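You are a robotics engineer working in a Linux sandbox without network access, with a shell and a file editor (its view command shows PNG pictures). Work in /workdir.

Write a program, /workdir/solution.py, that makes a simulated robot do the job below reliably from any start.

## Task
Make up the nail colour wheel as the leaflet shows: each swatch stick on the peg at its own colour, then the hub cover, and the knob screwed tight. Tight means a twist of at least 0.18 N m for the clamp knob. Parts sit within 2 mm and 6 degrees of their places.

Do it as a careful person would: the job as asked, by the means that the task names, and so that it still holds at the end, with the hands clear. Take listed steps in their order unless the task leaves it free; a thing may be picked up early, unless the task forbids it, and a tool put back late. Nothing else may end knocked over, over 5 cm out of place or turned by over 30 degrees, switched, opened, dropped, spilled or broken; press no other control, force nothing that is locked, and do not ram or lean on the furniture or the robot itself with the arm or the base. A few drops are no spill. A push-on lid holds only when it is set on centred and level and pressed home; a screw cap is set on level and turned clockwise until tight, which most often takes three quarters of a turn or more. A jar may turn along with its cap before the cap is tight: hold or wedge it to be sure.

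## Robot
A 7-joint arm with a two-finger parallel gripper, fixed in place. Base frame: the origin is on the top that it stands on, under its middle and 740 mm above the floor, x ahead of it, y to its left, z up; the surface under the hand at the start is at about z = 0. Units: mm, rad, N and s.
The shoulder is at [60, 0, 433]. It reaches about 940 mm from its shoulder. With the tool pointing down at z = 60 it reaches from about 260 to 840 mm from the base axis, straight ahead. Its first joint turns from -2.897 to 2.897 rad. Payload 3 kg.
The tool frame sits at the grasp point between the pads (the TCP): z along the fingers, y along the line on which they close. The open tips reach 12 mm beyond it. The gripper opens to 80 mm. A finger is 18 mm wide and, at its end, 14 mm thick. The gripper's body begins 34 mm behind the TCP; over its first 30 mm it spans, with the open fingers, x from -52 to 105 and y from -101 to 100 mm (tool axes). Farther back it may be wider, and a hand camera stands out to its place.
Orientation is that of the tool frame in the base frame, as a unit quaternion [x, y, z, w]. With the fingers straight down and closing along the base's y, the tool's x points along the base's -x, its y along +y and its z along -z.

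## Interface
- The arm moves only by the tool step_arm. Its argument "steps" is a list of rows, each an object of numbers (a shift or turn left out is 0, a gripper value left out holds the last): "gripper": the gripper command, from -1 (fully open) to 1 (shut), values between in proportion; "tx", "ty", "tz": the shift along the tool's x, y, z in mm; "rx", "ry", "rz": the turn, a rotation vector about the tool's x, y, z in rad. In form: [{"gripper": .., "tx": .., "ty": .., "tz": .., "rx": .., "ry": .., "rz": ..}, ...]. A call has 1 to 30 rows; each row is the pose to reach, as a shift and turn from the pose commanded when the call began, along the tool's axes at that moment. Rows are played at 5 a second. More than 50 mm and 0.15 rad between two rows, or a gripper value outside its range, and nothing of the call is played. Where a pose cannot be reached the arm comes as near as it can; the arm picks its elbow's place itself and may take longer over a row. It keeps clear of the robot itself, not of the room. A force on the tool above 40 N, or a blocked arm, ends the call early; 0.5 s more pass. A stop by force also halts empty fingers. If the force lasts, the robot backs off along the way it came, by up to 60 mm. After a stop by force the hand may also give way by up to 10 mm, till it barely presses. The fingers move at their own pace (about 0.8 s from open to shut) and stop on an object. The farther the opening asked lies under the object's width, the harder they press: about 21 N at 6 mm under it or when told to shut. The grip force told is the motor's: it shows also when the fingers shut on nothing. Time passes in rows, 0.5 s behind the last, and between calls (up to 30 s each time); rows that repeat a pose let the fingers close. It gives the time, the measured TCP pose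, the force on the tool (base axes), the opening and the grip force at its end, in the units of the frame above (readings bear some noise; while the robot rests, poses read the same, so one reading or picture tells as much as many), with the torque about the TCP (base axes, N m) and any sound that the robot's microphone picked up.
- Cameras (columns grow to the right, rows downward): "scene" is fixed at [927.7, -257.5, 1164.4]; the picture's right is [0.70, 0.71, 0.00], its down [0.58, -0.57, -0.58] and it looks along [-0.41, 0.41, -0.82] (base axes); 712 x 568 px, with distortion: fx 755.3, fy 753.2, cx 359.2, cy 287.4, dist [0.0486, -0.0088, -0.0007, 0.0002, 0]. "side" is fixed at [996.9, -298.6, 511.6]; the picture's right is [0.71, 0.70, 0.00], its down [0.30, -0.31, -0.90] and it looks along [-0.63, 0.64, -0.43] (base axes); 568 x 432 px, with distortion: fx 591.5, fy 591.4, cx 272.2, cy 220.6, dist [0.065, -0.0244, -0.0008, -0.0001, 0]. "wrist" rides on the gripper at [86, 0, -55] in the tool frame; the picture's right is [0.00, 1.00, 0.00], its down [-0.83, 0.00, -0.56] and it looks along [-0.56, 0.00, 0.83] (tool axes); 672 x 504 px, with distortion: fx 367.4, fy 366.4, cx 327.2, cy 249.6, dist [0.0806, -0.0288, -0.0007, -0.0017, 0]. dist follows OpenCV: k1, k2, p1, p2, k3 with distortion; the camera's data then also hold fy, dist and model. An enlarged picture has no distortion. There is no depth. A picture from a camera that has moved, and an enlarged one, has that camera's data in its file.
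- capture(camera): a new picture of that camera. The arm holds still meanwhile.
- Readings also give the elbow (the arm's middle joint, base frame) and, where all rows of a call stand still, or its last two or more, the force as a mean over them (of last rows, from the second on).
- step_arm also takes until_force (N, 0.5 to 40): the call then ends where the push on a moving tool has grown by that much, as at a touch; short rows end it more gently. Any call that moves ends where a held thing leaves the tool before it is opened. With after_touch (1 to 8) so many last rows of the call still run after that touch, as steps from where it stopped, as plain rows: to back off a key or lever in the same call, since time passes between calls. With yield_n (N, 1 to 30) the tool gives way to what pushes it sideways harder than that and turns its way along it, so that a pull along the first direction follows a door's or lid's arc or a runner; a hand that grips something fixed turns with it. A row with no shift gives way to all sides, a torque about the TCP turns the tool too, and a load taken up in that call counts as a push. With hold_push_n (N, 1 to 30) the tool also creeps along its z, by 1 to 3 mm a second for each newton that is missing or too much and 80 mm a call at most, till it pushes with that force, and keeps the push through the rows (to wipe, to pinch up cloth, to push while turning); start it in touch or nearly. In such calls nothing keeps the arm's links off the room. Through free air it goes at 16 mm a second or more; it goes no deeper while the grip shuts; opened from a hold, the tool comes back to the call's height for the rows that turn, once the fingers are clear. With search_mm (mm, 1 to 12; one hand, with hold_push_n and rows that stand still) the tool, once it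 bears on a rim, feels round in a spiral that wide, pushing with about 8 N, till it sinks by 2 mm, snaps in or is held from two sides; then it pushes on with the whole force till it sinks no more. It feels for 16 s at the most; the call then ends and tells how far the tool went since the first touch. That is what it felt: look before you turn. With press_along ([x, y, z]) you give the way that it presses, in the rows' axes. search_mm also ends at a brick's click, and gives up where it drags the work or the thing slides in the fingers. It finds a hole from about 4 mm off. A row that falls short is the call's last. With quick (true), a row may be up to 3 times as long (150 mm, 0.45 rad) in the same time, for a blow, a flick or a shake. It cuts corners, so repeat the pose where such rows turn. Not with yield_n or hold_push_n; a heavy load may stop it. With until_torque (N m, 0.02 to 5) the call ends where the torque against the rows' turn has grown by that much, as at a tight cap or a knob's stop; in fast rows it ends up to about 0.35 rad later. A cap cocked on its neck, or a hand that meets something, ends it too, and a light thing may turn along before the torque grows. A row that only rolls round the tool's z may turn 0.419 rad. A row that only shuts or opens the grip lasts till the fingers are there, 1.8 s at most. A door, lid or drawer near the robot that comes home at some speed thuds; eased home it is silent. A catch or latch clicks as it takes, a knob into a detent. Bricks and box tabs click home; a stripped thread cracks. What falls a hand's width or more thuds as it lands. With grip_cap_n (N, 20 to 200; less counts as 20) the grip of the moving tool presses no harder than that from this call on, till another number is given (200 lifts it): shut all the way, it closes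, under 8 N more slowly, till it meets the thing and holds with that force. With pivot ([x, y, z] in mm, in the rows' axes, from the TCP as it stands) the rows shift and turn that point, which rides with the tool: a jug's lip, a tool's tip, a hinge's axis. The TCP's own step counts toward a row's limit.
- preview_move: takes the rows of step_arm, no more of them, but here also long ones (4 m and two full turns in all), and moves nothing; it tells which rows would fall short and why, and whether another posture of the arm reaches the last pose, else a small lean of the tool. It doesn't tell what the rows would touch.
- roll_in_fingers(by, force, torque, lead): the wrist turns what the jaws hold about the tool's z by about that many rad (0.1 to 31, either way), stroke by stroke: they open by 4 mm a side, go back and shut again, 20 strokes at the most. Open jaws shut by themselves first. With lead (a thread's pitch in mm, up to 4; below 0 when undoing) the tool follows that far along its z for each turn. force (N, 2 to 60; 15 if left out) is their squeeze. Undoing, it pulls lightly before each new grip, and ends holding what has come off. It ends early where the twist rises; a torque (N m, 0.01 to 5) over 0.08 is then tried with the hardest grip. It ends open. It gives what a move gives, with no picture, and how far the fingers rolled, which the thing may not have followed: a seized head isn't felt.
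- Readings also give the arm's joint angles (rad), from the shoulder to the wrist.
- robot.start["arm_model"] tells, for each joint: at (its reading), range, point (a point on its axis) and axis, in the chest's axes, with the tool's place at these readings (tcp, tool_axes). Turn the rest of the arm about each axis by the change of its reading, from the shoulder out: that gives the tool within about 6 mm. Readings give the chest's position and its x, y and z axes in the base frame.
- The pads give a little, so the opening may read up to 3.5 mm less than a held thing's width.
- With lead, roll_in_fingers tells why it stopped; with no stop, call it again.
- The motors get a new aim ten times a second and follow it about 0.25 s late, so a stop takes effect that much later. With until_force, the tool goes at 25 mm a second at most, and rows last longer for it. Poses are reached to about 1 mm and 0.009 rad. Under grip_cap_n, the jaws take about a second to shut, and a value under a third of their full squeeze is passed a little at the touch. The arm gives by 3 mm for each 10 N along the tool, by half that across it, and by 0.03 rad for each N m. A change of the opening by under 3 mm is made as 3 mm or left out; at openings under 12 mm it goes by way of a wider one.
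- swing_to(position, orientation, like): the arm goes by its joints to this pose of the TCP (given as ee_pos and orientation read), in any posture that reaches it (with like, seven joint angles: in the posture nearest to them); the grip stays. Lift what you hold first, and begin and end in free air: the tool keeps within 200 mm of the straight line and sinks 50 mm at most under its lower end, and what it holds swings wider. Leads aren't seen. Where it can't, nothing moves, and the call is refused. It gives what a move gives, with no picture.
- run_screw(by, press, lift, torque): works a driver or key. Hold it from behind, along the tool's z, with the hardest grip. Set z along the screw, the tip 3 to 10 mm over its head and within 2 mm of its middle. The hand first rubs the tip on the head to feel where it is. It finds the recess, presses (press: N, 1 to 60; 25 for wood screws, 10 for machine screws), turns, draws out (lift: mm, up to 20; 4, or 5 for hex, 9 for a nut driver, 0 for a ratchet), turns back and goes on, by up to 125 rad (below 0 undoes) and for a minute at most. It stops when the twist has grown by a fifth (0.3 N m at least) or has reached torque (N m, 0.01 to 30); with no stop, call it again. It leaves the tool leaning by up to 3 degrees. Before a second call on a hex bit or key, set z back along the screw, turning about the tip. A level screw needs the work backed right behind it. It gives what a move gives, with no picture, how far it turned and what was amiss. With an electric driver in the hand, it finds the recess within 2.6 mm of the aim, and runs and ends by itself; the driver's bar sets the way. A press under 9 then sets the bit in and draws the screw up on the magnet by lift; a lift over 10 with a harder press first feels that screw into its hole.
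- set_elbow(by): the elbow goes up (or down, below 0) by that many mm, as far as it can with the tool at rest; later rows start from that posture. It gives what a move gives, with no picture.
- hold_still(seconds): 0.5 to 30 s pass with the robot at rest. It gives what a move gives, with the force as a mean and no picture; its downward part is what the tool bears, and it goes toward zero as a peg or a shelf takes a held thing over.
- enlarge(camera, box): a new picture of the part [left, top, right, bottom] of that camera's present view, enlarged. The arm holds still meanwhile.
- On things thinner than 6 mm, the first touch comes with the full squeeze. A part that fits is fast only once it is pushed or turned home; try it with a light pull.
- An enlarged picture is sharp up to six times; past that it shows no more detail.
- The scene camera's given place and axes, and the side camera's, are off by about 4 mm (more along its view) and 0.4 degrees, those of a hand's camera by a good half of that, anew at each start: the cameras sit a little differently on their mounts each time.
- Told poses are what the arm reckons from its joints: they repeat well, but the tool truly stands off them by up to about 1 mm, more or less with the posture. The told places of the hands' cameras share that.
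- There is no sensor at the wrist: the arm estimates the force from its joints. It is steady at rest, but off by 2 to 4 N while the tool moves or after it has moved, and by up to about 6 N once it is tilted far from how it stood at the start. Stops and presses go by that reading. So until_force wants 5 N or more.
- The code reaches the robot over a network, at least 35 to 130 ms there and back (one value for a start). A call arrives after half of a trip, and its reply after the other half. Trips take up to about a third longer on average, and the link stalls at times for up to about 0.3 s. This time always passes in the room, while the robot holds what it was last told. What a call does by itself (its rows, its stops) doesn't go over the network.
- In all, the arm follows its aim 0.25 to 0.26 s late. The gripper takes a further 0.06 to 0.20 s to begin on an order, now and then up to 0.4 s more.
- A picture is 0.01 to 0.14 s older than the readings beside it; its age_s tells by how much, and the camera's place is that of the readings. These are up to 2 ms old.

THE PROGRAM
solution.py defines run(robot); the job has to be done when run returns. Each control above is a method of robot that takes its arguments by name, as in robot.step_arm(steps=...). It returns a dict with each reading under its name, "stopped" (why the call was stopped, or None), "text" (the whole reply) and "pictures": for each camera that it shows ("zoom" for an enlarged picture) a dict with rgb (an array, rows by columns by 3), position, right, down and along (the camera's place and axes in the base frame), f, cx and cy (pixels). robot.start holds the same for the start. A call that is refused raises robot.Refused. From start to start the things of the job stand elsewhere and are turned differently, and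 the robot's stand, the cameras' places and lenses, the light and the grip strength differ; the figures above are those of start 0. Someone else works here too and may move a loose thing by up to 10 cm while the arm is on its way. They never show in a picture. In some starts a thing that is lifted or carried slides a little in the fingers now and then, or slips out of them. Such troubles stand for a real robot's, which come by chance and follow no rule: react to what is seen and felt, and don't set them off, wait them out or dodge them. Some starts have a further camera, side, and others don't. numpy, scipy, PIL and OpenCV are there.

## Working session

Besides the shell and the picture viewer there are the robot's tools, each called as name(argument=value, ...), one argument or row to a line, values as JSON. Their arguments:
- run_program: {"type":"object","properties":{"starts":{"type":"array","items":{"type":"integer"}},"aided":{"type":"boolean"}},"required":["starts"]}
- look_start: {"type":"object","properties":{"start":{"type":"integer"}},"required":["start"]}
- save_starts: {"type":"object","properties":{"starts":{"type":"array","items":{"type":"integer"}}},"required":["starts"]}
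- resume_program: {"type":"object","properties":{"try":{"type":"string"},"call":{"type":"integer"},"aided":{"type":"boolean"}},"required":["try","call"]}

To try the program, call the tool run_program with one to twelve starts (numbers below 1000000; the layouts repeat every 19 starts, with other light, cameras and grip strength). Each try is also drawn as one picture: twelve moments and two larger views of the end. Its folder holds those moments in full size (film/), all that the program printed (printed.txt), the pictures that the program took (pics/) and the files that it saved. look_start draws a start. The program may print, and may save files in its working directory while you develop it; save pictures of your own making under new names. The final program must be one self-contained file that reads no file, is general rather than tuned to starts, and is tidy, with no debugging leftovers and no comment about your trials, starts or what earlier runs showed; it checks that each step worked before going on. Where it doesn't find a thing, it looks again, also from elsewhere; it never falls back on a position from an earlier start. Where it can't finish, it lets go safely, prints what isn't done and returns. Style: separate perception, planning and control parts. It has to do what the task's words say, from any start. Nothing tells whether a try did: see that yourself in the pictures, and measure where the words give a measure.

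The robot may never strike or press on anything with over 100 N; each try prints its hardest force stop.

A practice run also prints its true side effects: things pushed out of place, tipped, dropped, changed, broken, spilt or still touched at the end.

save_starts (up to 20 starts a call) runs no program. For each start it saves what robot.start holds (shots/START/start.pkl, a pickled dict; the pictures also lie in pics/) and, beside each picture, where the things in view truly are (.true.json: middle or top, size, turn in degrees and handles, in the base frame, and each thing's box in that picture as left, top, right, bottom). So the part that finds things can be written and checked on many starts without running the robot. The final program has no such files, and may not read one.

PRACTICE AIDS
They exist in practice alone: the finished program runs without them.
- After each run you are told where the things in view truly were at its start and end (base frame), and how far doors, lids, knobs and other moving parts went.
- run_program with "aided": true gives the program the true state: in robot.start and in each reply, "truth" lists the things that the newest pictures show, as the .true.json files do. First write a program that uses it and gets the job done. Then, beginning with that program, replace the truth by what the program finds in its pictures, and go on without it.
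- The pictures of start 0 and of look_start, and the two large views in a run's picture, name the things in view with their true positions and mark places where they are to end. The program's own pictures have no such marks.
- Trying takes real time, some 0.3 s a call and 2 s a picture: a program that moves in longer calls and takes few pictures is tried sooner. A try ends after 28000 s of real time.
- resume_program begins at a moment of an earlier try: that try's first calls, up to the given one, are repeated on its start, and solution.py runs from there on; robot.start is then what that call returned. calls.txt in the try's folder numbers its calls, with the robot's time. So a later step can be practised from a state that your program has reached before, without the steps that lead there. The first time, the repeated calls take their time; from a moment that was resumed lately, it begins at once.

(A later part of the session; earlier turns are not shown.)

```bash
cd /workdir && ls && wc -l src/* && cat src/p0_head.py && cat src/p4_job.py
```

```text
__pycache__
dev
k.png
pics
runs
shots
solution.py
src
src_033
src_035
src_v1
src_v2
start0
  220 src/p0_head.py
  636 src/p1_see.py
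  299 src/p2_plan.py
  161 src/p3_control.py
  395 src/p4_job.py
 1711 total
"""Makes up the nail colour wheel: twelve swatch sticks, the hub cover, the clamp knob.

The file has four parts: the product's and the hand's dimensions, perception, planning and
control. Lengths are in mm, angles in rad. A thing's pose is a 4 x 4 matrix in the base frame.
"""
from copy import copy
from dataclasses import dataclass, field, replace
from itertools import chain, islice, product

import cv2
import numpy as np
from scipy.ndimage import gaussian_filter1d
from scipy.optimize import least_squares
from scipy.spatial.transform import Rotation

# ======================================================================================
# Dimensions
# ======================================================================================

# The colours in the leaflet's order, which runs clockwise round the wheel, with their
# brightness (red, green, blue) as a share of the white plastic's.
COLOURS = {
    "red": (0.82, 0.14, 0.18), "orange": (1.03, 0.50, 0.14), "yellow": (1.03, 0.92, 0.15),
    "green": (0.22, 0.66, 0.32), "teal": (0.15, 0.72, 0.75), "blue": (0.15, 0.27, 0.88),
    "purple": (0.45, 0.22, 0.72), "pink": (0.98, 0.58, 0.75), "brown": (0.42, 0.24, 0.17),
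    "black": (0.16, 0.17, 0.17), "grey": (0.54, 0.57, 0.62), "white": (1.0, 1.0, 1.0),
}
SECTOR = 2 * np.pi / len(COLOURS)

# Wheel: origin under its middle, x through the red sector.
WHEEL_RADIUS = 83.0
FLOOR_Z, SEAT_Z, TAB_TOP, PEG_TOP, POST_TOP = 9.0, 21.7, 27.5, 29.2, 60.5
HUB_RADIUS, RIM_INNER, RIM_OUTER, PEG_CIRCLE, POST_RADIUS = 41.0, 74.0, 80.0, 31.0, 4.0
DIVIDER_HALF_ANGLE = 0.0258
BEVEL = 0.3

# Stick: origin in the middle of the hole on the upper face, x towards the nail.
BAR_END, BAR_HALF_WIDTH, BAR_THICKNESS, HOLE_RADIUS = -5.75, 4.96, 4.0, 2.35
NAIL_ROOT, NAIL_TIP = 51.7, 83.0
NAIL_MIDDLE, NAIL_AXES = np.array([60.9, 0.0, -2.7]), np.array([22.6, 8.73, 5.6])

# Cover and knob: origin in the middle of the top.
COVER_HEIGHT, COVER_RADIUS, BOSS_HEIGHT, BOSS_RADIUS, BORE_RADIUS = 20.8, 40.1, 13.5, 14.0, 4.4
KNOB_HEIGHT, KNOB_RADIUS, KNOB_GRIP_HEIGHT, COLLAR_RADIUS = 19.7, 15.9, 13.2, 10.5
THREAD_PITCH, THREAD_TRAVEL, TIGHT_TORQUE = 1.25, 7.0, 0.18

# Parts boards. A stick lies with these two stretches of it on rails.
BOARD_TOP, RAIL_TOP, RAILS = 20.0, 31.0, ((-8.0, 4.5), (48.0, 60.0))

# Hand, in the tool frame.
FULL_OPENING, TIP, PAD, PALM, FINGER_HALF_WIDTH, FINGER_THICKNESS = 80.0, 12.0, 6.0, -34.0, 9.0, 14.0
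CAMERA_PLACE, CAMERA_AXIS = np.array([86.0, 0.0, -55.0]), np.array([-0.56, 0.0, 0.83])
HAND_SURFACE = np.array([*product((-20.0, 20.0), np.linspace(-101.0, 101.0, 21), (-36.0, -50.0, -65.0, -80.0)),
                         *product((-54.0, -30.0), (-15.0, 0.0, 15.0), (-40.0, -60.0, -80.0)),
                         *((x, y, z) for x, z in ((73.0, -60.0), (84.0, -52.0), (94.0, -44.0), (106.0, -62.0))
                           for y in (-15.0, 0.0, 15.0))])

# Arm, and the plate that it is bolted to, in the base frame.
SHOULDER = np.array([60.0, 0.0, 433.0])
UPPER_ARM, FOREARM, FOREARM_CRANK = 326.6, 392.8, 0.212
WRIST_BEHIND, WRIST_ASIDE, WRIST_MIDDLE, MOST_BEND = 207.0, 88.0, -0.785, 0.576
LEAST_TWIST, MOST_TWIST = -1.95, 3.5
PLATE_LOW, PLATE_HIGH = np.array([-195.0, -130.0, 66.0]), np.array([150.0, 218.0, 100.0])


# ======================================================================================
# Geometry
# ======================================================================================

def frame(position=(0.0, 0.0, 0.0), turn=(0.0, 0.0, 0.0)):
    """The pose with this position and rotation vector."""
    pose = np.eye(4)
    pose[:3, :3] = cv2.Rodrigues(np.array(turn, float))[0]
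    pose[:3, 3] = position
    return pose


def level(position, yaw=0.0):
    return frame(position, (0.0, 0.0, yaw))


def raised(pose, by):
    return frame((0, 0, by)) @ pose


def at_height(pose, z):
    return raised(pose, z - pose[2, 3])


def apply(pose, points):
    return np.asarray(points, float) @ pose[:3, :3].T + pose[:3, 3]


def inverse(pose):
    return np.linalg.inv(pose)


def heading(pose):
    return float(np.arctan2(pose[1, 0], pose[0, 0]))


def tilt(pose):
    return float(np.arccos(np.clip(pose[2, 2], -1.0, 1.0)))


def wrap(angle):
    return (angle + np.pi) % (2 * np.pi) - np.pi


def unit(angle):
    angle = np.asarray(angle, float)
    return np.stack([np.cos(angle), np.sin(angle), np.zeros_like(angle)], -1)


def apart(a, b):
    """The distance of two points as seen from above."""
    return float(np.hypot(a[0] - b[0], a[1] - b[1]))


def difference(a, b):
    """The shift and the rotation vector that lead from one pose to another, in the first's axes."""
    change = inverse(a) @ b
    return np.r_[change[:3, 3], Rotation.from_matrix(change[:3, :3]).as_rotvec()]


def close(a, b, distance, angle):
    change = difference(a, b)
    return np.linalg.norm(change[:3]) <= distance and np.linalg.norm(change[3:]) <= angle


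def crossing(eye, points, z):
    """Where the lines of sight to some points pass a height."""
    share = (z - points[..., 2:]) / np.maximum(eye[2] - points[..., 2:], 1.0)
    return points + (eye - points) * np.clip(share, 0.0, 1.0)


def off_plate(points):
    """The shortest way from the arm's plate to each of the points."""
    return points - np.clip(points, PLATE_LOW, PLATE_HIGH)


def behind_plate(eye, points):
    return np.any([~off_plate(crossing(eye, points, z))[..., :2].any(-1) for z in (PLATE_LOW[2], PLATE_HIGH[2])], 0)


def corners(low, high):
    return np.array(list(product(*zip(low, high))), float)


def cylinder(radius, low, high):
    ring = radius * unit(np.linspace(0, 2 * np.pi, 24, endpoint=False))
    return np.vstack([ring + [0, 0, low], ring + [0, 0, high]])


def hand_pose(position, yaw, lean=0.0, roll=0.0):
    """The tool pointing down with its camera looking along `yaw`; `lean` lowers the camera."""
    return level(position, yaw) @ frame(turn=(roll, 0, 0)) @ frame(turn=(0, np.pi - lean, 0))


def tipped(held, angle):
    """A pose in the tool frame, turned about the line between the pads' middles."""
    return frame((0, 0, PAD)) @ frame(turn=(0, angle, 0)) @ frame((0, 0, -PAD)) @ held


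def fingers(opening):
    """The corners of the two fingers in the tool frame."""
    gap = opening / 2
    tip = corners((-FINGER_HALF_WIDTH, gap, -6.0), (FINGER_HALF_WIDTH, gap + FINGER_THICKNESS, TIP))
    root = corners((-11.0, gap, PALM), (11.0, gap + 30.0, PALM))
    return [np.vstack([tip, root]) * [1, side, 1] for side in (-1, 1)]


def closing_room(width, opening):
    """Points of the tool frame all through the room that the fingers take as they shut on a width."""
    x, share, z, side = np.meshgrid(np.linspace(-FINGER_HALF_WIDTH, FINGER_HALF_WIDTH, 7), np.linspace(0.0, 1.0, 9),
                                    np.arange(TIP, PALM, -3.0), (-1, 1))
    span = (opening - width) / 2 + np.interp(z, (PALM, -6.0), (30.0, FINGER_THICKNESS))
    return np.stack([x, side * (width / 2 + share * span), z], -1).reshape(-1, 3)


def solids(name, pose):
    """A part as convex solids, given by their corners."""
    if name == "cover":
        pieces = [cylinder(COVER_RADIUS, -COVER_HEIGHT, -BOSS_HEIGHT), cylinder(BOSS_RADIUS, -BOSS_HEIGHT, 0.0)]
    elif name == "knob":
        pieces = [cylinder(KNOB_RADIUS, -KNOB_HEIGHT, 0.0)]
    else:
        pieces = [corners((BAR_END, -BAR_HALF_WIDTH, -BAR_THICKNESS), (NAIL_ROOT, BAR_HALF_WIDTH, 0.0)),
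                  corners((NAIL_ROOT, -NAIL_AXES[1], -BAR_THICKNESS), (NAIL_TIP, NAIL_AXES[1], 2.0))]
    return [apply(pose, piece) for piece in pieces]


def post_solid(wheel):
    return apply(wheel, cylinder(POST_RADIUS, SEAT_Z, POST_TOP))


def wheel_solids(wheel):
    peg = cylinder(HOLE_RADIUS, SEAT_Z, PEG_TOP) + [PEG_CIRCLE, 0, 0]
    rim = corners((RIM_INNER, -21.0, FLOOR_Z), (WHEEL_RADIUS, 21.0, TAB_TOP))
    return [apply(wheel, cylinder(WHEEL_RADIUS, 0.0, FLOOR_Z)), apply(wheel, cylinder(HUB_RADIUS, FLOOR_Z, SEAT_Z)),
            post_solid(wheel), *(apply(wheel @ level((0, 0, 0), index * SECTOR), piece)
                                 for index, piece in product(range(len(COLOURS)), (peg, rim)))]


def board_solids(stick):
    """The stretch of board and rails under a stick, if it lies at their height."""
    if abs(stick[2, 3] - BAR_THICKNESS - RAIL_TOP) > 4.0:
        return []
    return [apply(level(stick[:3, 3] * [1, 1, 0], heading(stick)), corners((start, -30.0, 0.0), (end, 30.0, top)))
            for (start, end), top in zip([(RAILS[0][0], NAIL_TIP), *RAILS], (BOARD_TOP, RAIL_TOP, RAIL_TOP))]


def seat(wheel, name):
    """The pose in which a part is to end."""
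    if name in COLOURS:
        turn = -SECTOR * list(COLOURS).index(name)
        return wheel @ level(PEG_CIRCLE * unit(turn) + [0, 0, SEAT_Z + BAR_THICKNESS], turn)
    return wheel @ frame((0, 0, SEAT_Z + BAR_THICKNESS + COVER_HEIGHT + KNOB_HEIGHT * (name == "knob")))


class Job:
    """The steps of the job, and what is known of the things on the table."""

    ATTEMPTS = 7
    ROUNDS = 3
    STROKES = 22

    def __init__(self, robot):
        self.robot = robot
        self.arm = Arm(robot)
        self.wheel = None
        self.open_space = None
        self.surveys = 0
        self.parts = {}
        self.homes = {}
        self.held = None
        self.seated = []
        self.twists = []
        self.tight = False

    # ---- the job as a whole

    def attempt(self, label, step, attempts):
        """Tries a step until it works, telling it how often it has failed. Tells whether it worked."""
        for failures in range(attempts):
            try:
                step(failures)
                return True
            except (Trouble, self.robot.Refused) as trouble:
                print(f"{label}: {trouble}")
        return False

    def make_up(self):
        """Does the steps in their order, as far as each of them works."""
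        if not self.attempt("wheel", lambda _: self.prepare(), self.ROUNDS):
            return
        for _ in range(self.ROUNDS):
            for name in self.missing(COLOURS):
                self.assemble(name)
            self.attempt("sticks", lambda _: self.inspect(), self.ROUNDS)
            if not self.missing(COLOURS):
                break
        if not self.missing(COLOURS) and self.assemble("cover") and self.assemble("knob"):
            self.tight = self.attempt("tightening", self.tighten, self.ATTEMPTS)

    def missing(self, names):
        return [name for name in names if name not in self.seated]

    def assemble(self, name):
        """Takes a part and puts it on the wheel. If that keeps failing, the part is let go."""
        def step(failures):
            if self.still_holds(name) and (failures % 2 == 0 or self.holds_awkwardly(name)):
                self.lay_down(name)
            if not self.still_holds(name):
                self.take(name, failures)
            self.put_on(name)

        if not self.attempt(name, step, self.ATTEMPTS) and self.still_holds(name):
            self.attempt(name, lambda failures: self.let_go(name) if failures else self.lay_down(name), 2)
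        return name in self.seated

    def withdraw(self):
        """Takes the open hand clear of everything."""
        self.arm.grip(self.arm.opening + 8.0 if self.arm.opening < FULL_OPENING - 8.0 else FULL_OPENING)
        self.arm.move(aloft(self.arm.aim, 1.5 * CARRY_HEIGHT))

    # ---- getting about

    def route(self, goal):
        """The way to a pose, up, across and down, in two legs. Large turns and climbs are made in the open
        space over the wheel; the first leg leads there, and is empty if there are none."""
        first, last = aloft(self.arm.aim), aloft(goal)
        low = min(first[2, 3], last[2, 3]) < SURVEY_HEIGHT - 20
        turn = twist(last) + azimuth(last[:3, 3]) - self.arm.twist - azimuth(first[:3, 3])
        if low and (abs(turn) > SMALL_TURN or abs(first[2, 3] - last[2, 3]) > 80):
            return self.way_back(), [moved_over(self.open_space, last, twist(last)), last, goal]
        return [], [first, last, goal]

    def way_back(self):
        first = aloft(self.arm.aim)
        return [first, moved_over(self.open_space, first, self.arm.twist)]

    def can_travel(self, goal, *further):
        return self.arm.reaches(*chain(*self.route(goal)), *further)

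    def travel(self, goal, **options):
        """Goes to a pose. If the arm's posture bars the way, it sets out anew from the open space."""
        detour, way = self.route(goal)
        if detour:
            self.limber_up()
        try:
            self.arm.go(*way, **options)
        except Trouble:
            if not self.arm.is_free:
                raise
            self.limber_up()
            self.arm.go(*chain(*self.route(goal)), **options)

    def limber_up(self):
        """Brings the hand over the open space, and the arm into its usual posture."""
        way = self.way_back()
        if not self.arm.move(*way) and self.arm.is_free:
            self.arm.move(way[-1])
        if not self.arm.is_free or apart(self.arm.pose[:3, 3], self.open_space) > 30.0:
            raise Trouble("the arm did not get back over the wheel: " + self.arm.hindrance)
        self.arm.raise_elbow()
        if self.arm.flipped:
            self.arm.unflip()

    # ---- looking

    def prepare(self):
        self.locate_wheel()
        self.calibrate()
        self.survey()

    def locate_wheel(self):
        """Spots the wheel with any camera, and makes sure of it from a safe height."""
        pictures = self.robot.start["pictures"]
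        self.arm.go(at_height(self.arm.pose, max(SURVEY_HEIGHT, self.arm.pose[2, 3])))
        for lookout in lookouts(self.arm.pose[:3, 3]):
            spots = [spot for picture in pictures.values() for spot in spot_wheel(View(picture))]
            for _, place in sorted(spots, key=lambda spot: -spot[0])[:2]:
                self.arm.move(within_reach(looking_at(place[:3, 3], hand_yaw(self.arm.aim), 450.0, -0.3)))
                for likeness, wheel in spot_wheel(self.arm.look(), place[:2, 3], 150.0, 2.0):
                    if likeness > 0.68:
                        self.wheel, self.open_space = wheel, turning_place(wheel)
                        return
            self.arm.move(lookout)
            pictures = {camera: self.robot.capture(camera=camera)["pictures"][camera] for camera in pictures}
        raise Trouble("it was not found")

    def calibrate(self):
        """Looks at the wheel from four sides, to learn its pose and how the hand's camera sits."""
        sights = []
        for yaw in np.tile(sweep(self.wheel[:3, 3], 4), 3):
            self.travel(within_reach(looking_at(self.wheel[:3, 3] + 10 * unit(yaw) + [0, 0, 15], yaw, 190.0),
                                     NEAREST_WRIST))
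            view = self.arm.look()
            fit = fit_empty_wheel(view, self.wheel)
            if fit.rating > 0.65:
                self.wheel = fit.pose
                sights = sights[-3:] + [(view.told, fit.pose)]
                mount, wheel, misfit = calibrate(sights)
                if len(sights) == 4 and misfit < 0.8:
                    self.arm.mount, self.wheel = mount, wheel
                    return
        raise Trouble("it was not seen well enough to measure it")

    def survey(self):
        """Looks all round for the parts that are not yet on the wheel, each time from other places."""
        names = self.missing(SHAPES)
        centre, sightings = np.r_[self.open_space, 0.0], []
        count, outward = ((6, 30.0), (5, 130.0), (6, -70.0))[self.surveys % 3]
        self.surveys += 1
        for yaw in sweep(centre, count)[::-1]:
            self.travel(within_reach(hand_pose(centre + [0, 0, SURVEY_HEIGHT] + outward * unit(yaw), yaw, 0.08)))
            view = self.arm.look()
            sightings += sight_parts(view, {SHAPES[name] for name in names}, view.eye + 220 * unit(yaw), 270.0)
        self.parts.update(name_parts([(doubt, name, pose) for doubt, name, pose in sightings
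                                      if name in names and not in_a_seat(pose, self.wheel, self.seated)], self.parts))

    def see_wheel(self, view):
        """Measures the wheel anew. If it is not in this view, it is sought from farther off."""
        wheel = track_wheel(view, self.wheel, self.seated)
        if wheel is not None:
            self.wheel = wheel
            return
        for yaw, distance in zip(hand_yaw(self.arm.aim) + np.array([0.0, 2.1, 4.2]), (260.0, 300.0, 230.0)):
            self.travel(within_reach(looking_at(self.wheel[:3, 3], yaw, distance)))
            wheel = find_wheel(self.arm.look(), self.wheel, self.seated)
            if wheel is not None:
                self.wheel = wheel
                break
        raise Trouble("the wheel was not seen where it had been")

    def see_loose(self, name):
        """Measures the part below the hand. One that has been handled or moved may lie askew, which
        takes a second view."""
        views = [self.arm.look()]
        part = None if name in self.homes else identify(views[0], name, self.parts)
        if part is not None:
            return part
        self.arm.move(next(filter(self.arm.reaches, second_viewpoints(self.arm.aim)), self.arm.aim), **WARILY)
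        views = [view.without([post_solid(self.wheel)]) for view in (*views, self.arm.look())]
        fit = identify_askew(views, name, apply(self.parts[name], SHAPES[name].middle), self.wheel, self.seated)
        if fit is None:
            del self.parts[name]
            raise Trouble("it was not where it had been")
        return fit.pose

    def see_held(self, name):
        """Measures the part in the fingers and the wheel in one picture."""
        view = self.arm.look()
        fit = fit_held(view.without([post_solid(self.wheel)]), name, self.arm.pose, self.held)
        if fit.quality < 0.6:
            raise Trouble("it was not made out in the fingers")
        self.held = inverse(self.arm.pose) @ fit.pose
        self.see_wheel(view.without(solids(name, fit.pose)))

    def inspect(self):
        """Looks at the wheel from two sides, and strikes off the sticks that are not in their seats."""
        views = []
        for yaw in sweep(self.wheel[:3, 3], 2):
            self.travel(within_reach(looking_at(self.wheel[:3, 3] + [0, 0, 20], yaw, 200.0), NEAREST_WRIST),
                        opening=FULL_OPENING)
            views.append(self.arm.look().without([post_solid(self.wheel)]))
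            self.see_wheel(views[-1])
        self.seated = [name for name in self.seated if fit_seated(views, name, self.wheel).quality > 0.65]

    # ---- taking

    def loose_besides(self, name):
        return {other: self.parts[other] for other in self.missing(self.parts) if other != name}

    def relief(self, name):
        """The heights of all known things but one part."""
        places = {**self.loose_besides(name), **{other: seat(self.wheel, other) for other in self.seated}}
        homes = {**self.parts, **self.homes}
        return Relief([*wheel_solids(self.wheel), *(solid for other in places for solid in solids(other, places[other])),
                       *(solid for other in homes if other in COLOURS for solid in board_solids(homes[other]))])

    def choose_grasp(self, name, failures):
        """The plainest grasp that the arm can get to and away from, with its opening, or None.
        After failures, the first few are put last."""
        options = grasps(name, self.parts[name], self.wheel, self.relief(name))
        tried = list(islice(options, 4 * failures))
        for grasp, opening in chain(islice(options, 120), tried):
            clear, away = lifting(grasp)
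            if self.can_travel(*way_in(grasp), raised(grasp, -2.0), clear, away, aloft(away)):
                return grasp, opening
        return None

    def seek(self, name, failures):
        """Goes to where a part was last known, and measures it."""
        if name not in self.parts:
            self.survey()
            if name not in self.parts:
                raise Trouble("it was not found")
        part, relief = self.parts[name], self.relief(name)
        likely = next(grasps(name, part, self.wheel, relief), (plain_grasp(name, part), None))
        self.travel(moved_over(self.open_space, at_height(likely[0], CARRY_HEIGHT), twist(likely[0])))
        self.limber_up()
        grasp, _ = self.choose_grasp(name, failures) or likely
        viewpoint = next(filter(self.can_travel, viewpoints(name, part, grasp, relief)), None)
        if viewpoint is None:
            del self.parts[name]
            raise Trouble("it cannot be looked at")
        self.travel(viewpoint, opening=grip_width(name) + 14.0, **WARILY if name in self.homes else {})
        self.parts[name] = self.see_loose(name)
        self.homes.setdefault(name, self.parts[name])

    def take(self, name, failures):
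        self.seek(name, failures)
        choice = self.choose_grasp(name, failures)
        if choice is None:
            raise Trouble("it is out of reach")
        grasp, opening = choice
        way = way_in(grasp)
        if not close(way[0], self.arm.aim, 80.0, 0.4):
            self.travel(way[0], **WARILY)
        if self.arm.move(*way, opening=opening, stride=8.0, **WARILY):
            self.arm.move(grasp, stride=4.0, until_force=8.0)
        if not close(grasp, self.arm.pose, 5.5, 0.05):
            self.arm.move(backed(self.arm.aim, 30.0), stride=10.0)
            raise Trouble("the fingers met something beside it")
        self.arm.grip(0.0)
        if not self.arm.holds(grip_width(name)):
            self.arm.grip(opening)
            self.arm.move(*way[::-1], stride=20.0)
            raise Trouble("the fingers did not close on it")
        self.held = held_pose(name, self.parts[name], self.arm.pose)
        clear, away = lifting(self.arm.aim)
        self.arm.go(clear, stride=10.0)
        self.arm.go(away)

    def still_holds(self, name):
        """Whether the part is in the fingers. If it has slipped out, it is to be sought below them."""
        if self.held is not None and self.arm.opening < grip_width(name) - 5.0:
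            lost = self.arm.pose @ self.held
            self.parts[name], self.held = level((*lost[:2, 3], RAIL_TOP + BAR_THICKNESS), heading(lost)), None
        return self.held is not None

    def holds_awkwardly(self, name):
        return abs(shift_of(name, self.held)) > MOST_SHIFT or needs_new_grasp(name, self.wheel, lean_of(self.held))

    # ---- setting down

    def release(self, name):
        self.arm.grip(grip_width(name) + 4.5)
        self.parts[name], self.held = self.arm.pose @ self.held, None
        self.arm.go(backed(self.arm.aim, 16.0), stride=8.0)
        self.arm.go(aloft(self.arm.aim))

    def let_go(self, name):
        """Sets the held part down on whatever is below it."""
        self.arm.move(at_height(self.arm.aim, TIP), stride=5.0, until_force=6.0)
        self.release(name)

    def lay_down(self, name):
        """Puts the held part back on a board, from where it can be taken afresh."""
        place = resting_place(name, self.homes, self.loose_besides(name))
        grasp, _ = next(grasps(name, place, self.wheel, self.relief(name)), (self.arm.aim, None))
        goal = setting_down(name, place, self.held, hand_yaw(grasp))
        clear, away = lifting(goal)
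        self.travel(away)
        self.arm.go(clear)
        self.arm.move(raised(goal, -1.0), stride=3.0, until_force=6.0)
        self.release(name)

    def lower(self, name):
        """Lowers the held part into its seat, feeling round for the peg or post if it catches."""
        def shortfall():
            return self.arm.pose[2, 3] - goal[2, 3]

        goal = placing(name, self.wheel, self.held)
        self.arm.go(raised(goal, {"cover": 38.0, "knob": 12.0}.get(name, 10.0)), **WARILY)
        self.arm.move(raised(goal, 0.3), stride=4.0 if name == "cover" else 2.0, until_force=6.0)
        if shortfall() > 1.5:
            self.arm.feel(6.0, 3.0)
        if shortfall() > (5.0 if name == "knob" else 1.5):
            self.arm.go(raised(self.arm.aim, 12.0), stride=6.0)
            raise Trouble("it did not go down into its seat")

    def put_on(self, name):
        """Measures the held part against the wheel from two heights, seats it and checks it."""
        for above in hovers(name, self.held):
            if self.holds_awkwardly(name):
                raise Trouble("it has to be laid down and taken at another slant")
            self.travel(within_reach(raised(placing(name, self.wheel, self.held), above), NEAREST_WRIST))
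            self.see_held(name)
        self.lower(name)
        self.release(name)
        view = self.arm.look()
        self.see_wheel(view.without(solids(name, self.parts[name])))
        if not sits_right(view, name, self.wheel):
            raise Trouble("it does not sit right")
        self.seated.append(name)

    # ---- tightening

    def see_knob(self):
        """Measures the wheel, and tells how far the knob still stands above its seat."""
        view = self.arm.look()
        self.see_wheel(view.without(solids("knob", self.parts["knob"])))
        gap = knob_gap(view, self.wheel)
        if gap is None:
            raise Trouble("the knob was not made out on its post")
        self.parts["knob"] = raised(seat(self.wheel, "knob"), gap)
        return gap

    def stroke(self, running, push):
        """Turns the knob and lets go; tells the twist that it bore. A running knob gets a long stroke.
        Else the stroke is short and bears down, so that the wheel cannot turn along; it is limited by
        the pads' slip, since a stop by torque backs the hand off and would loosen the knob."""
        self.arm.grip(0.0, grip_cap_n=KNOB_SQUEEZE)
        gripped = self.arm.holds(grip_width("knob"))
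        if gripped and running:
            self.arm.roll(LONG_STROKE, 0.3, THREAD_PITCH, until_torque=0.3)
        elif gripped:
            self.arm.bear_down(push)
            self.arm.roll(SHORT_STROKE, 0.3, hold_push_n=push)
        loaded = self.arm.torque
        self.arm.grip(grip_width("knob") + 14.0)
        if not gripped:
            raise Trouble("the fingers did not close on the knob")
        return loaded - self.arm.torque

    def tighten(self, failures):
        """Screws the knob down until it has borne more than the twist asked for over three strokes.
        After a failure, such as the wheel's turning along, it bears down harder."""
        self.limber_up()
        self.travel(aloft(winding_grasp(self.wheel, 0.0)), opening=grip_width("knob") + 14.0)
        gap, running = self.see_knob(), not self.twists
        for _ in range(self.STROKES):
            if gap < 1.0 and len(self.twists) == 3 and np.mean(self.twists) > 1.2 * TIGHT_TORQUE:
                print(f"the knob bore a twist of {np.mean(self.twists):.2f} N m")
                return
            self.arm.go(winding_grasp(self.wheel, gap))
            running = running and gap > 0.0
            borne = self.stroke(running, min(8.0 + 4.0 * failures, 16.0))
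            self.twists = [*self.twists[-2:], borne] if not running and gap < 1.0 else []
            self.arm.roll(self.arm.twist + WRIST_MIDDLE - LONG_STROKE / 2, 0.4)
            before, gap = gap, self.see_knob()
            running = before - gap > 0.4 or (gap > 1.0 and not running)
        raise Trouble("the knob did not get tight")


def run(robot):
    job = Job(robot)
    job.make_up()
    job.attempt("withdrawing", lambda _: job.withdraw(), 2)
    undone = [f"putting on the {name}{' stick' * (name in COLOURS)}" for name in job.missing(SHAPES)]
    undone += [] if job.tight else ["tightening the knob"]
    print("not done: " + ", ".join(undone) if undone else "the wheel is made up")
```

```bash
cd /workdir && cat src/p3_control.py && cat src/p2_plan.py
```

```text
# ======================================================================================
# Control
# ======================================================================================

WARILY = {"until_force": 12.0}


class Trouble(Exception):
    """A step did not work."""


class Arm:
    """Moves the tool through poses, and takes pictures with the hand's camera."""

    ROWS_PER_CALL = 20

    def __init__(self, robot):
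        self.robot = robot
        self.reading = robot.start
        self.aim = self.pose
        self.mount = np.eye(4)

    @property
    def pose(self):
        return frame(self.reading["ee_pos"], Rotation.from_quat(self.reading["orientation"]).as_rotvec())

    @property
    def opening(self):
        return self.reading["width"]

    @property
    def torque(self):
        return self.reading["ft_torque"][2]

    @property
    def twist(self):
        forearm_roll, bend, hand_roll = self.reading["joint angles"][4:]
        return twist(self.aim, -hand_roll - forearm_roll * np.cos(bend))

    @property
    def flipped(self):
        """Whether the upper arm or the forearm has rolled over, which costs the hand some of its reach."""
        return np.abs(self.reading["joint angles"])[[2, 4]].max() > np.pi / 2

    @property
    def is_free(self):
        """Whether nothing has stopped the tool, and it is high enough to move across the table."""
        return not self.reading["stopped"] and self.pose[2, 3] > LOWEST_CROSSING

    @property
    def hindrance(self):
        return self.reading["stopped"] or "out of reach"

    def rows(self, poses, opening=None):
        """The rows for these poses. Past half a turn, the rotation vector goes on growing."""
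        grip = {} if opening is None else {"gripper": 1 - 2 * float(opening) / FULL_OPENING}
        rows, before = [], np.zeros(3)
        for pose in poses:
            shift, turn = np.split(difference(self.aim, pose), 2)
            if np.linalg.norm(turn - before) > np.pi:
                turn = turn * (1 - 2 * np.pi / np.linalg.norm(turn))
            rows.append(dict(zip(("tx", "ty", "tz", "rx", "ry", "rz"), np.r_[shift, turn].tolist()), **grip))
            before = turn
        return rows

    def path(self, goals, stride):
        return interpolate(self.aim, self.twist, goals, stride)

    def note(self, reading, aim):
        """Keeps track of the commanded pose, from which rows count. Tells whether the tool is at `aim`."""
        self.reading = reading
        error = difference(aim, self.pose)
        arrived = not reading["stopped"] and close(aim, self.pose, 2.5, 0.03)
        shift_gain = 0.2 if arrived else 1.0
        turn_gain = 0.1 if np.linalg.norm(error[3:]) < 0.012 else 1.0
        self.aim = aim @ frame(shift_gain * error[:3], turn_gain * error[3:])
        return arrived

    def reaches(self, *goals):
        """Whether the arm can go through these poses. Of a long way, the beginning is checked more coarsely."""
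        poses = self.path(goals, 60.0)
        poses = poses[:-15:len(poses) // 15 + 1] + poses[-15:]
        try:
            return "every row is in reach" in self.robot.preview_move(steps=self.rows(poses))["text"]
        except self.robot.Refused:
            return False

    def move(self, *goals, opening=None, stride=40.0, **guards):
        """Goes through the poses in straight lines. Tells whether nothing stopped the tool."""
        poses = self.path(goals, stride)
        for first in range(0, max(len(poses) - 1, 1), self.ROWS_PER_CALL):
            part = poses[first:first + self.ROWS_PER_CALL + 1]
            self.note(self.robot.step_arm(steps=self.rows(part + part[-1:], opening), **guards), part[-1])
            if self.reading["stopped"] or not close(part[-1], self.pose, 15.0, 0.12):
                return False
        return True

    def go(self, *goals, **options):
        """A move that has to arrive."""
        for way in (goals, goals[-1:], goals[-1:]):
            if not self.move(*way, **options):
                break
            if close(goals[-1], self.pose, 2.5, 0.03):
                return
        raise Trouble("the arm did not get there: " + self.hindrance)

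    def grip(self, opening, **options):
        """Opens or shuts the fingers. A stop by force halts them, so they are then told again."""
        for _ in range(3):
            self.note(self.robot.step_arm(steps=self.rows([self.aim] * 2, opening), **options), self.aim)
            if not self.reading["stopped"]:
                return

    def holds(self, width):
        return abs(self.opening + 1.0 - width) < 2.5

    def roll(self, by, rate, pitch=0.0, **guards):
        """Turns the tool clockwise about its axis, `rate` rad a row, following a thread of this pitch."""
        count = int(abs(by) / rate) + 1
        poses = [self.aim @ frame((0, 0, pitch * turn / (2 * np.pi)), (0, 0, turn))
                 for turn in by * np.arange(1, count + 1) / count]
        return self.note(self.robot.step_arm(steps=self.rows(poses + poses[-1:]), **guards), poses[-1])

    def bear_down(self, push):
        self.note(self.robot.step_arm(steps=self.rows([self.aim] * 4), hold_push_n=push), self.aim)

    def feel(self, push, width):
        """Presses straight down and feels round in a spiral until the held part sinks."""
        down = (-self.aim[2, :3]).tolist()
        self.note(self.robot.step_arm(steps=self.rows([self.aim] * 5), hold_push_n=push, search_mm=width,
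                                      press_along=down), self.aim)

    def raise_elbow(self):
        self.note(self.robot.set_elbow(by=400.0), self.aim)

    def swing(self, goal):
        """Goes by the joints to a pose, in the arm's usual posture. Tells whether there was a way."""
        try:
            self.note(self.robot.swing_to(position=goal[:3, 3].tolist(),
                                          orientation=Rotation.from_matrix(goal[:3, :3]).as_quat().tolist(),
                                          like=[azimuth(goal[:3, 3]), 0.0, 0.0, 2.4, 0.0, 0.8, -twist(goal)]), goal)
        except self.robot.Refused:
            return False
        return True

    def unflip(self):
        """Rises, leaning to spare the wrist, and swings into the usual posture. The farther out the swing
        begins, the less the tool strays."""
        high = at_height(self.aim, SHOULDER[2])
        facing = azimuth(high[:3, 3])
        for outward in (0.0, 80.0, 160.0):
            self.move(leaning_out(frame(outward * unit(facing)) @ high, 0.9), **WARILY if outward else {})
            if self.pose[2, 3] > LOWEST_SWING and self.swing(hand_pose(high[:3, 3], facing - WRIST_MIDDLE)):
                return

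    def look(self):
        """A picture of the hand's camera, with the fingers masked out."""
        view = View(self.robot.capture(camera="wrist")["pictures"]["wrist"], self.mount)
        return view.without([apply(self.pose, finger) for finger in fingers(self.opening)], 0.3)


# ======================================================================================
# Planning
# ======================================================================================

SURVEY_HEIGHT, LOWEST_SWING, CARRY_HEIGHT, LOWEST_CROSSING = 285.0, 200.0, 100.0, 70.0
APPROACH, SMALL_TURN = 60.0, 0.4
NEAREST_WRIST, EASY_WRIST, FARTHEST_WRIST = 219.0, 248.0, 712.0
GRIP_ALONG, GRIP_ABOVE, MOST_SHIFT, MOST_LEAN, SLANTS = 29.0, 4.0, 7.0, 0.46, np.radians(np.arange(-40, 41, 5))
LONG_STROKE, SHORT_STROKE, KNOB_SQUEEZE = 4.2, 1.2, 26.0

# Manners of grasping, the surest first, as the open fingers' play round the part, their clearance over what is
# below, and how far down the part they have to reach. A stick that lies flat is taken with the tips touching.
MANNERS = ((10.0, 1.1, 6.0), (5.0, 1.1, 6.0), (8.0, -1.0, 4.0))


class Relief:
    """How high some convex solids stand over the table, on a grid of one millimetre."""

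    HALF = 1100

    def __init__(self, bodies):
        self.heights = np.zeros((2 * self.HALF, 2 * self.HALF), np.float32)
        for body in sorted(bodies, key=lambda body: body[:, 2].max()):
            cv2.fillConvexPoly(self.heights, cv2.convexHull(self.cells(body)), float(body[:, 2].max()))

    def cells(self, points):
        return np.clip(np.round(points[:, :2]).astype(np.int32) + self.HALF, 0, 2 * self.HALF - 1)

    def clearance(self, points):
        columns, rows = self.cells(points).T
        return float(np.min(points[:, 2] - self.heights[rows, columns]))


def azimuth(position):
    return float(np.arctan2(position[1] - SHOULDER[1], position[0] - SHOULDER[0]))


def hand_yaw(pose):
    """The heading in which the hand's camera looks."""
    return heading(pose @ frame(turn=(0, np.pi, 0)))


def twist(pose, near=-WRIST_MIDDLE):
    """The hand's yaw against the arm's plane: about what the last joint turns back from zero."""
    return near + wrap(hand_yaw(pose) - azimuth(pose[:3, 3]) - near)


def interpolate(start, twisted, goals, stride):
    """Rows along straight lines from a pose with this twist. A large turn goes the way that keeps the last
    joint in its range."""
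    poses = []
    for goal in goals:
        turn = wrap(hand_yaw(goal) - hand_yaw(start))
        twisted += turn - wrap(azimuth(goal[:3, 3]) - azimuth(start[:3, 3]))
        if abs(turn) > SMALL_TURN:
            turn, twisted = turn + twist(goal) - twisted, twist(goal)
        shift = goal[:3, 3] - start[:3, 3]
        rest = difference(start, level((0, 0, 0), -turn) @ goal)[3:]
        count = int(max(np.linalg.norm(shift) / stride, (abs(turn) + np.linalg.norm(rest)) / 0.135)) + 1
        for share in np.arange(1, count + 1) / count:
            pose = level((0, 0, 0), share * turn) @ start @ frame(turn=share * rest)
            pose[:3, 3] = start[:3, 3] + share * shift
            poses.append(pose)
        start = goal
    return poses


def looking_at(target, yaw, distance, lean=0.0):
    """The tool pose from which the camera has the target in the middle of its picture."""
    turned = hand_pose((0, 0, 0), yaw, lean)
    return frame(target - apply(turned, CAMERA_PLACE + distance * CAMERA_AXIS)) @ turned


def wrist_offset(pose):
    """Where the wrist is from the shoulder with the tool at this pose: across the tool and along it."""
    offset = apply(pose, (0, 0, -WRIST_BEHIND)) - SHOULDER
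    return np.linalg.norm(offset @ pose[:3, :2]) - WRIST_ASIDE, offset @ pose[:3, 2]


def wrist_distance(pose):
    return float(np.hypot(*wrist_offset(pose)))


def wrist_bend(pose):
    """How far the hand is bent back against the forearm, with the elbow up."""
    distance = wrist_distance(pose)
    inner = np.arccos(np.clip((FOREARM ** 2 + distance ** 2 - UPPER_ARM ** 2) / (2 * FOREARM * distance), -1.0, 1.0))
    return float(inner + FOREARM_CRANK - np.arctan2(*wrist_offset(pose)))


def within_reach(pose, least=EASY_WRIST):
    """The pose, shifted along its radius so that the wrist has room."""
    outward = unit(azimuth(pose[:3, 3]))
    shifted = (frame(side * shift * outward) @ pose for shift in np.arange(0.0, 600.0, 4.0) for side in (1, -1))
    return next((other for other in shifted if least <= wrist_distance(other) <= FARTHEST_WRIST), pose)


def aloft(pose, height=CARRY_HEIGHT):
    """The nearest pose in which the hand is above all things on the table."""
    return within_reach(at_height(pose, max(pose[2, 3], height)), NEAREST_WRIST)


def turning_place(wheel):
    """Where, over the wheel or next to it, the hand has room to turn at any height."""
    return within_reach(hand_pose((*wheel[:2, 3], SHOULDER[2] - WRIST_BEHIND), 0.0), EASY_WRIST - 6.0)[:2, 3]


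def moved_over(place, pose, twisted):
    """The upright hand over a place, as high as a pose with this twist, and with its yaw as far as the
    last joint's range allows."""
    twisted += azimuth(pose[:3, 3]) - azimuth(place)
    return hand_pose((*place, pose[2, 3]), azimuth(place) + np.clip(twisted, LEAST_TWIST, MOST_TWIST))


def leaning_out(pose, angle):
    """The tool pose, tipped so that the fingers point away from the shoulder."""
    return frame(pose[:3, 3], -angle * unit(azimuth(pose[:3, 3]) + np.pi / 2)) @ frame(-pose[:3, 3]) @ pose


def lookouts(position):
    """High poses from which the hand's camera sees the table all round."""
    yaws = np.clip(azimuth(position) + 0.7 * np.array([0, 1, 2, 1, 0, -1, -2, -3]), -1.6, 2.0)
    return [hand_pose(SHOULDER * [1, 1, 0] + 420.0 * unit(yaw) + [0, 0, 380.0], yaw, -0.3) for yaw in yaws]


def sweep(position, count):
    """Evenly spread yaws, in an order that the last joint can follow at this position."""
    return azimuth(position) - WRIST_MIDDLE + (np.arange(count) - (count - 1) / 2) * 2 * np.pi / count


def backed(pose, by):
    """The tool pose drawn back along the fingers."""
    return pose @ frame((0, 0, -by))


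def grip_width(name):
    return 2 * {"cover": BOSS_RADIUS, "knob": KNOB_RADIUS}.get(name, BAR_HALF_WIDTH)


def plain_grasp(name, part):
    """The tool pose that holds a part square: a stick by its bar, the camera towards the hole."""
    return part @ hand_pose({"cover": (0, 0, -0.3), "knob": (0, 0, -2.5)}.get(name, (GRIP_ALONG, 0, GRIP_ABOVE)), 0.0)


def opening_for(name, part, grasp, play):
    """The opening with which the fingers go down round a part."""
    along, across, _ = np.abs(part[:3, :3].T @ grasp[:3, 1]) if name in COLOURS else (0.0, 1.0, 0.0)
    return (grip_width(name) + play + 2 * FINGER_HALF_WIDTH * along) / across


def clearance(name, part, grasp, opening, relief):
    """How far the hand stays above the things round a part, and above the cover's disc or the knob's foot."""
    points = apply(grasp, np.vstack([closing_room(grip_width(name), opening), HAND_SURFACE]))
    foot = {"cover": BOSS_HEIGHT, "knob": KNOB_HEIGHT}.get(name, np.inf)
    return min(relief.clearance(points), apply(inverse(part), points)[:, 2].min() + foot)


def bite(part, grasp):
    """How far below a part's top the shut fingers reach."""
    return -apply(inverse(part) @ grasp, [(side * FINGER_HALF_WIDTH, 0, TIP) for side in (-1, 1)])[:, 2].min()


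def in_sight(name, part, hand):
    """Whether the arm's plate leaves enough of a part to be seen from this tool pose."""
    marks = [(0.0, 0.0, 0.0), (70.0, 0.0, 0.0)] if name in COLOURS else cylinder(BOSS_RADIUS, -BOSS_HEIGHT, 0.0)
    return not behind_plate(apply(hand, CAMERA_PLACE), apply(part, marks)).any()


def has_room(pose):
    """Whether the hand stays above the rails and clear of the arm's plate."""
    points = apply(pose, HAND_SURFACE)
    return points[:, 2].min() > RAIL_TOP + 2.0 and np.linalg.norm(off_plate(points), axis=1).min() > 3.5


def suits_seat(name, wheel, lean):
    """Whether the arm can bring a part to its seat with the hand at this lean."""
    goal = placing(name, wheel, square_hold(name, lean))
    return (has_room(goal) and wrist_bend(goal) < MOST_BEND
            and wrist_distance(raised(goal, 20.0)) > NEAREST_WRIST and wrist_distance(goal) < FARTHEST_WRIST)


def needs_new_grasp(name, wheel, lean):
    """Whether a part held at this lean has to be laid down and taken at another."""
    return abs(lean) > MOST_LEAN or (not suits_seat(name, wheel, lean) and any(
        suits_seat(name, wheel, other) for other in SLANTS[np.abs(SLANTS) < MOST_LEAN]))


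def variations(name, part, wheel):
    """Changes of the plain grasp as (skew, roll, lean, shift along a stick), the most harmless first.
    A stick rights itself against a skew as the fingers close. The rest stays, and may call for a second grasp."""
    if name in COLOURS:
        skews = {skew: 9 * abs(skew) + 10 * skew ** 2 for skew in SLANTS}
        shifts = {shift: 0.001 * abs(shift) + 18 * (abs(shift) > MOST_SHIFT) for shift in np.arange(-24.0, 13.0, 4.0)}
    else:
        skews = {azimuth(part[:3, 3]) - heading(part) + twisted: 0.2 * abs(twisted)
                 for twisted in np.linspace(LEAST_TWIST + 0.1, MOST_TWIST - 0.1, 21)}
        shifts = {0.0: 0.0}
    rolls = {roll: 14 * abs(roll) for roll in SLANTS if abs(roll) < (0.01 if name == "cover" else 0.36)}
    leans = {lean: 22 * abs(lean) + 6 * sum(needs_new_grasp(name, wheel, lean + give) for give in (-0.05, 0, 0.05))
             for lean in SLANTS}
    return sorted(product(skews, rolls, leans, shifts),
                  key=lambda change: skews[change[0]] + rolls[change[1]] + leans[change[2]] + shifts[change[3]])


def way_in(grasp):
    """The poses that lead to a grasp: along the fingers at first, and at last straight down."""
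    return backed(grasp, APPROACH), raised(backed(grasp, 25.0), 12.0), raised(grasp, 18.0)


def grasps(name, part, wheel, relief):
    """Tool poses that take a part, each with the opening for it, the plainest first."""
    plain = plain_grasp(name, part)
    for (play, margin, depth), (skew, roll, lean, shift) in product(MANNERS, variations(name, part, wheel)):
        grasp = plain @ frame((-shift, 0, PAD), (0, 0, -skew)) @ frame(turn=(roll, 0, 0)) \
            @ frame(turn=(0, -lean, 0)) @ frame((0, 0, -PAD))
        opening = opening_for(name, part, grasp, play)
        grasp = raised(grasp, max(0.0, margin - clearance(name, part, grasp, opening, relief)))
        if (bite(part, grasp) > depth + 3.0 * (name not in COLOURS)
                and NEAREST_WRIST + 5.0 < wrist_distance(grasp) < FARTHEST_WRIST
                and all(map(has_room, (grasp, *way_in(grasp))))):
            yield grasp, opening


def viewpoints(name, part, grasp, relief):
    """Tool poses from which the camera sees a part, beginning with the one on the way to a grasp."""
    middle = apply(part, SHAPES[name].middle)
    yaws = sorted(sweep(middle, 12), key=lambda yaw: abs(wrap(yaw - hand_yaw(grasp))))
    around = (within_reach(looking_at(middle, yaw, 170.0), NEAREST_WRIST + 5.0) for yaw in yaws)
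    hand = np.vstack([closing_room(0.0, FULL_OPENING), HAND_SURFACE])
    return (pose for pose in chain([backed(grasp, APPROACH)], around)
            if has_room(pose) and in_sight(name, part, pose) and relief.clearance(apply(pose, hand)) > 20.0)


def second_viewpoints(first):
    sideways = unit(hand_yaw(first) + np.pi / 2)
    return filter(has_room, (frame(side * sideways) @ backed(first, 20.0) for side in (45.0, -45.0, 0.0)))


def lean_of(held):
    """By how much the hand must lower its camera to hold a part level."""
    return float(np.arctan2(-held[0, 2], -held[2, 2]))


def shift_of(name, held):
    """How far along a held stick the pads are from their plain place."""
    return apply(inverse(held), (0, 0, PAD))[0] - GRIP_ALONG if name in COLOURS else 0.0


def square_hold(name, lean):
    """How a part lies in the tool frame when it is held plainly, but for a lean."""
    return tipped(inverse(plain_grasp(name, np.eye(4))), lean)


def held_pose(name, part, hand):
    """How a part lies in the tool frame once the flat pads have closed on it and set it square."""
    x, _, z = apply(inverse(hand) @ plain_grasp(name, part), (0, 0, PAD))
    return frame((x, 0, z - PAD)) @ square_hold(name, lean_of(inverse(hand) @ part))


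def setting_down(name, place, held, yaw):
    """The tool pose that brings a held part to a place. A round part goes there with the hand at `yaw`."""
    if name not in COLOURS:
        place = level(place[:3, 3], yaw - hand_yaw(inverse(held)))
    return place @ inverse(held)


def placing(name, wheel, held):
    """The tool pose that puts a held part into its seat, or the knob on the end of its thread."""
    return setting_down(name, raised(seat(wheel, name), THREAD_TRAVEL * (name == "knob")), held, azimuth(wheel[:3, 3]))


def hovers(name, held):
    """The heights over its seat at which a held part is measured. A lowered camera has to see past the post."""
    return 70.0, 45.0 if name == "cover" else 22.0 + 50.0 * max(lean_of(held), 0.0)


def resting_place(name, homes, loose):
    """Of the places from which such parts were taken, the handiest at which no loose part lies."""
    def drawback(place):
        taken = any(apart(apply(place, SHAPES[name].middle), apply(pose, SHAPES[other].middle)) < 30.0
                    for other, pose in loose.items())
        return taken, abs(apart(place[:3, 3], SHOULDER) - 480.0)

    return min((place for owner, place in homes.items() if SHAPES[owner] is SHAPES[name]), key=drawback)


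def lifting(grasp):
    """The way out from a grasp. Next to the arm's plate it leads away from that before it leads up."""
    clear, away = backed(grasp, 20.0), off_plate(grasp[:3, 3]) * [1, 1, 0]
    distance = max(np.linalg.norm(away), 1.0)
    return clear, frame(45.0 * away / distance) @ clear if distance < 70.0 else backed(grasp, 55.0)


def winding_grasp(wheel, gap):
    """The tool pose round the knob on its post, with the wrist wound back for a stroke."""
    place = seat(wheel, "knob")[:3, 3] + [0, 0, gap]
    return plain_grasp("knob", level(place, azimuth(place) - WRIST_MIDDLE + LONG_STROKE / 2))
```

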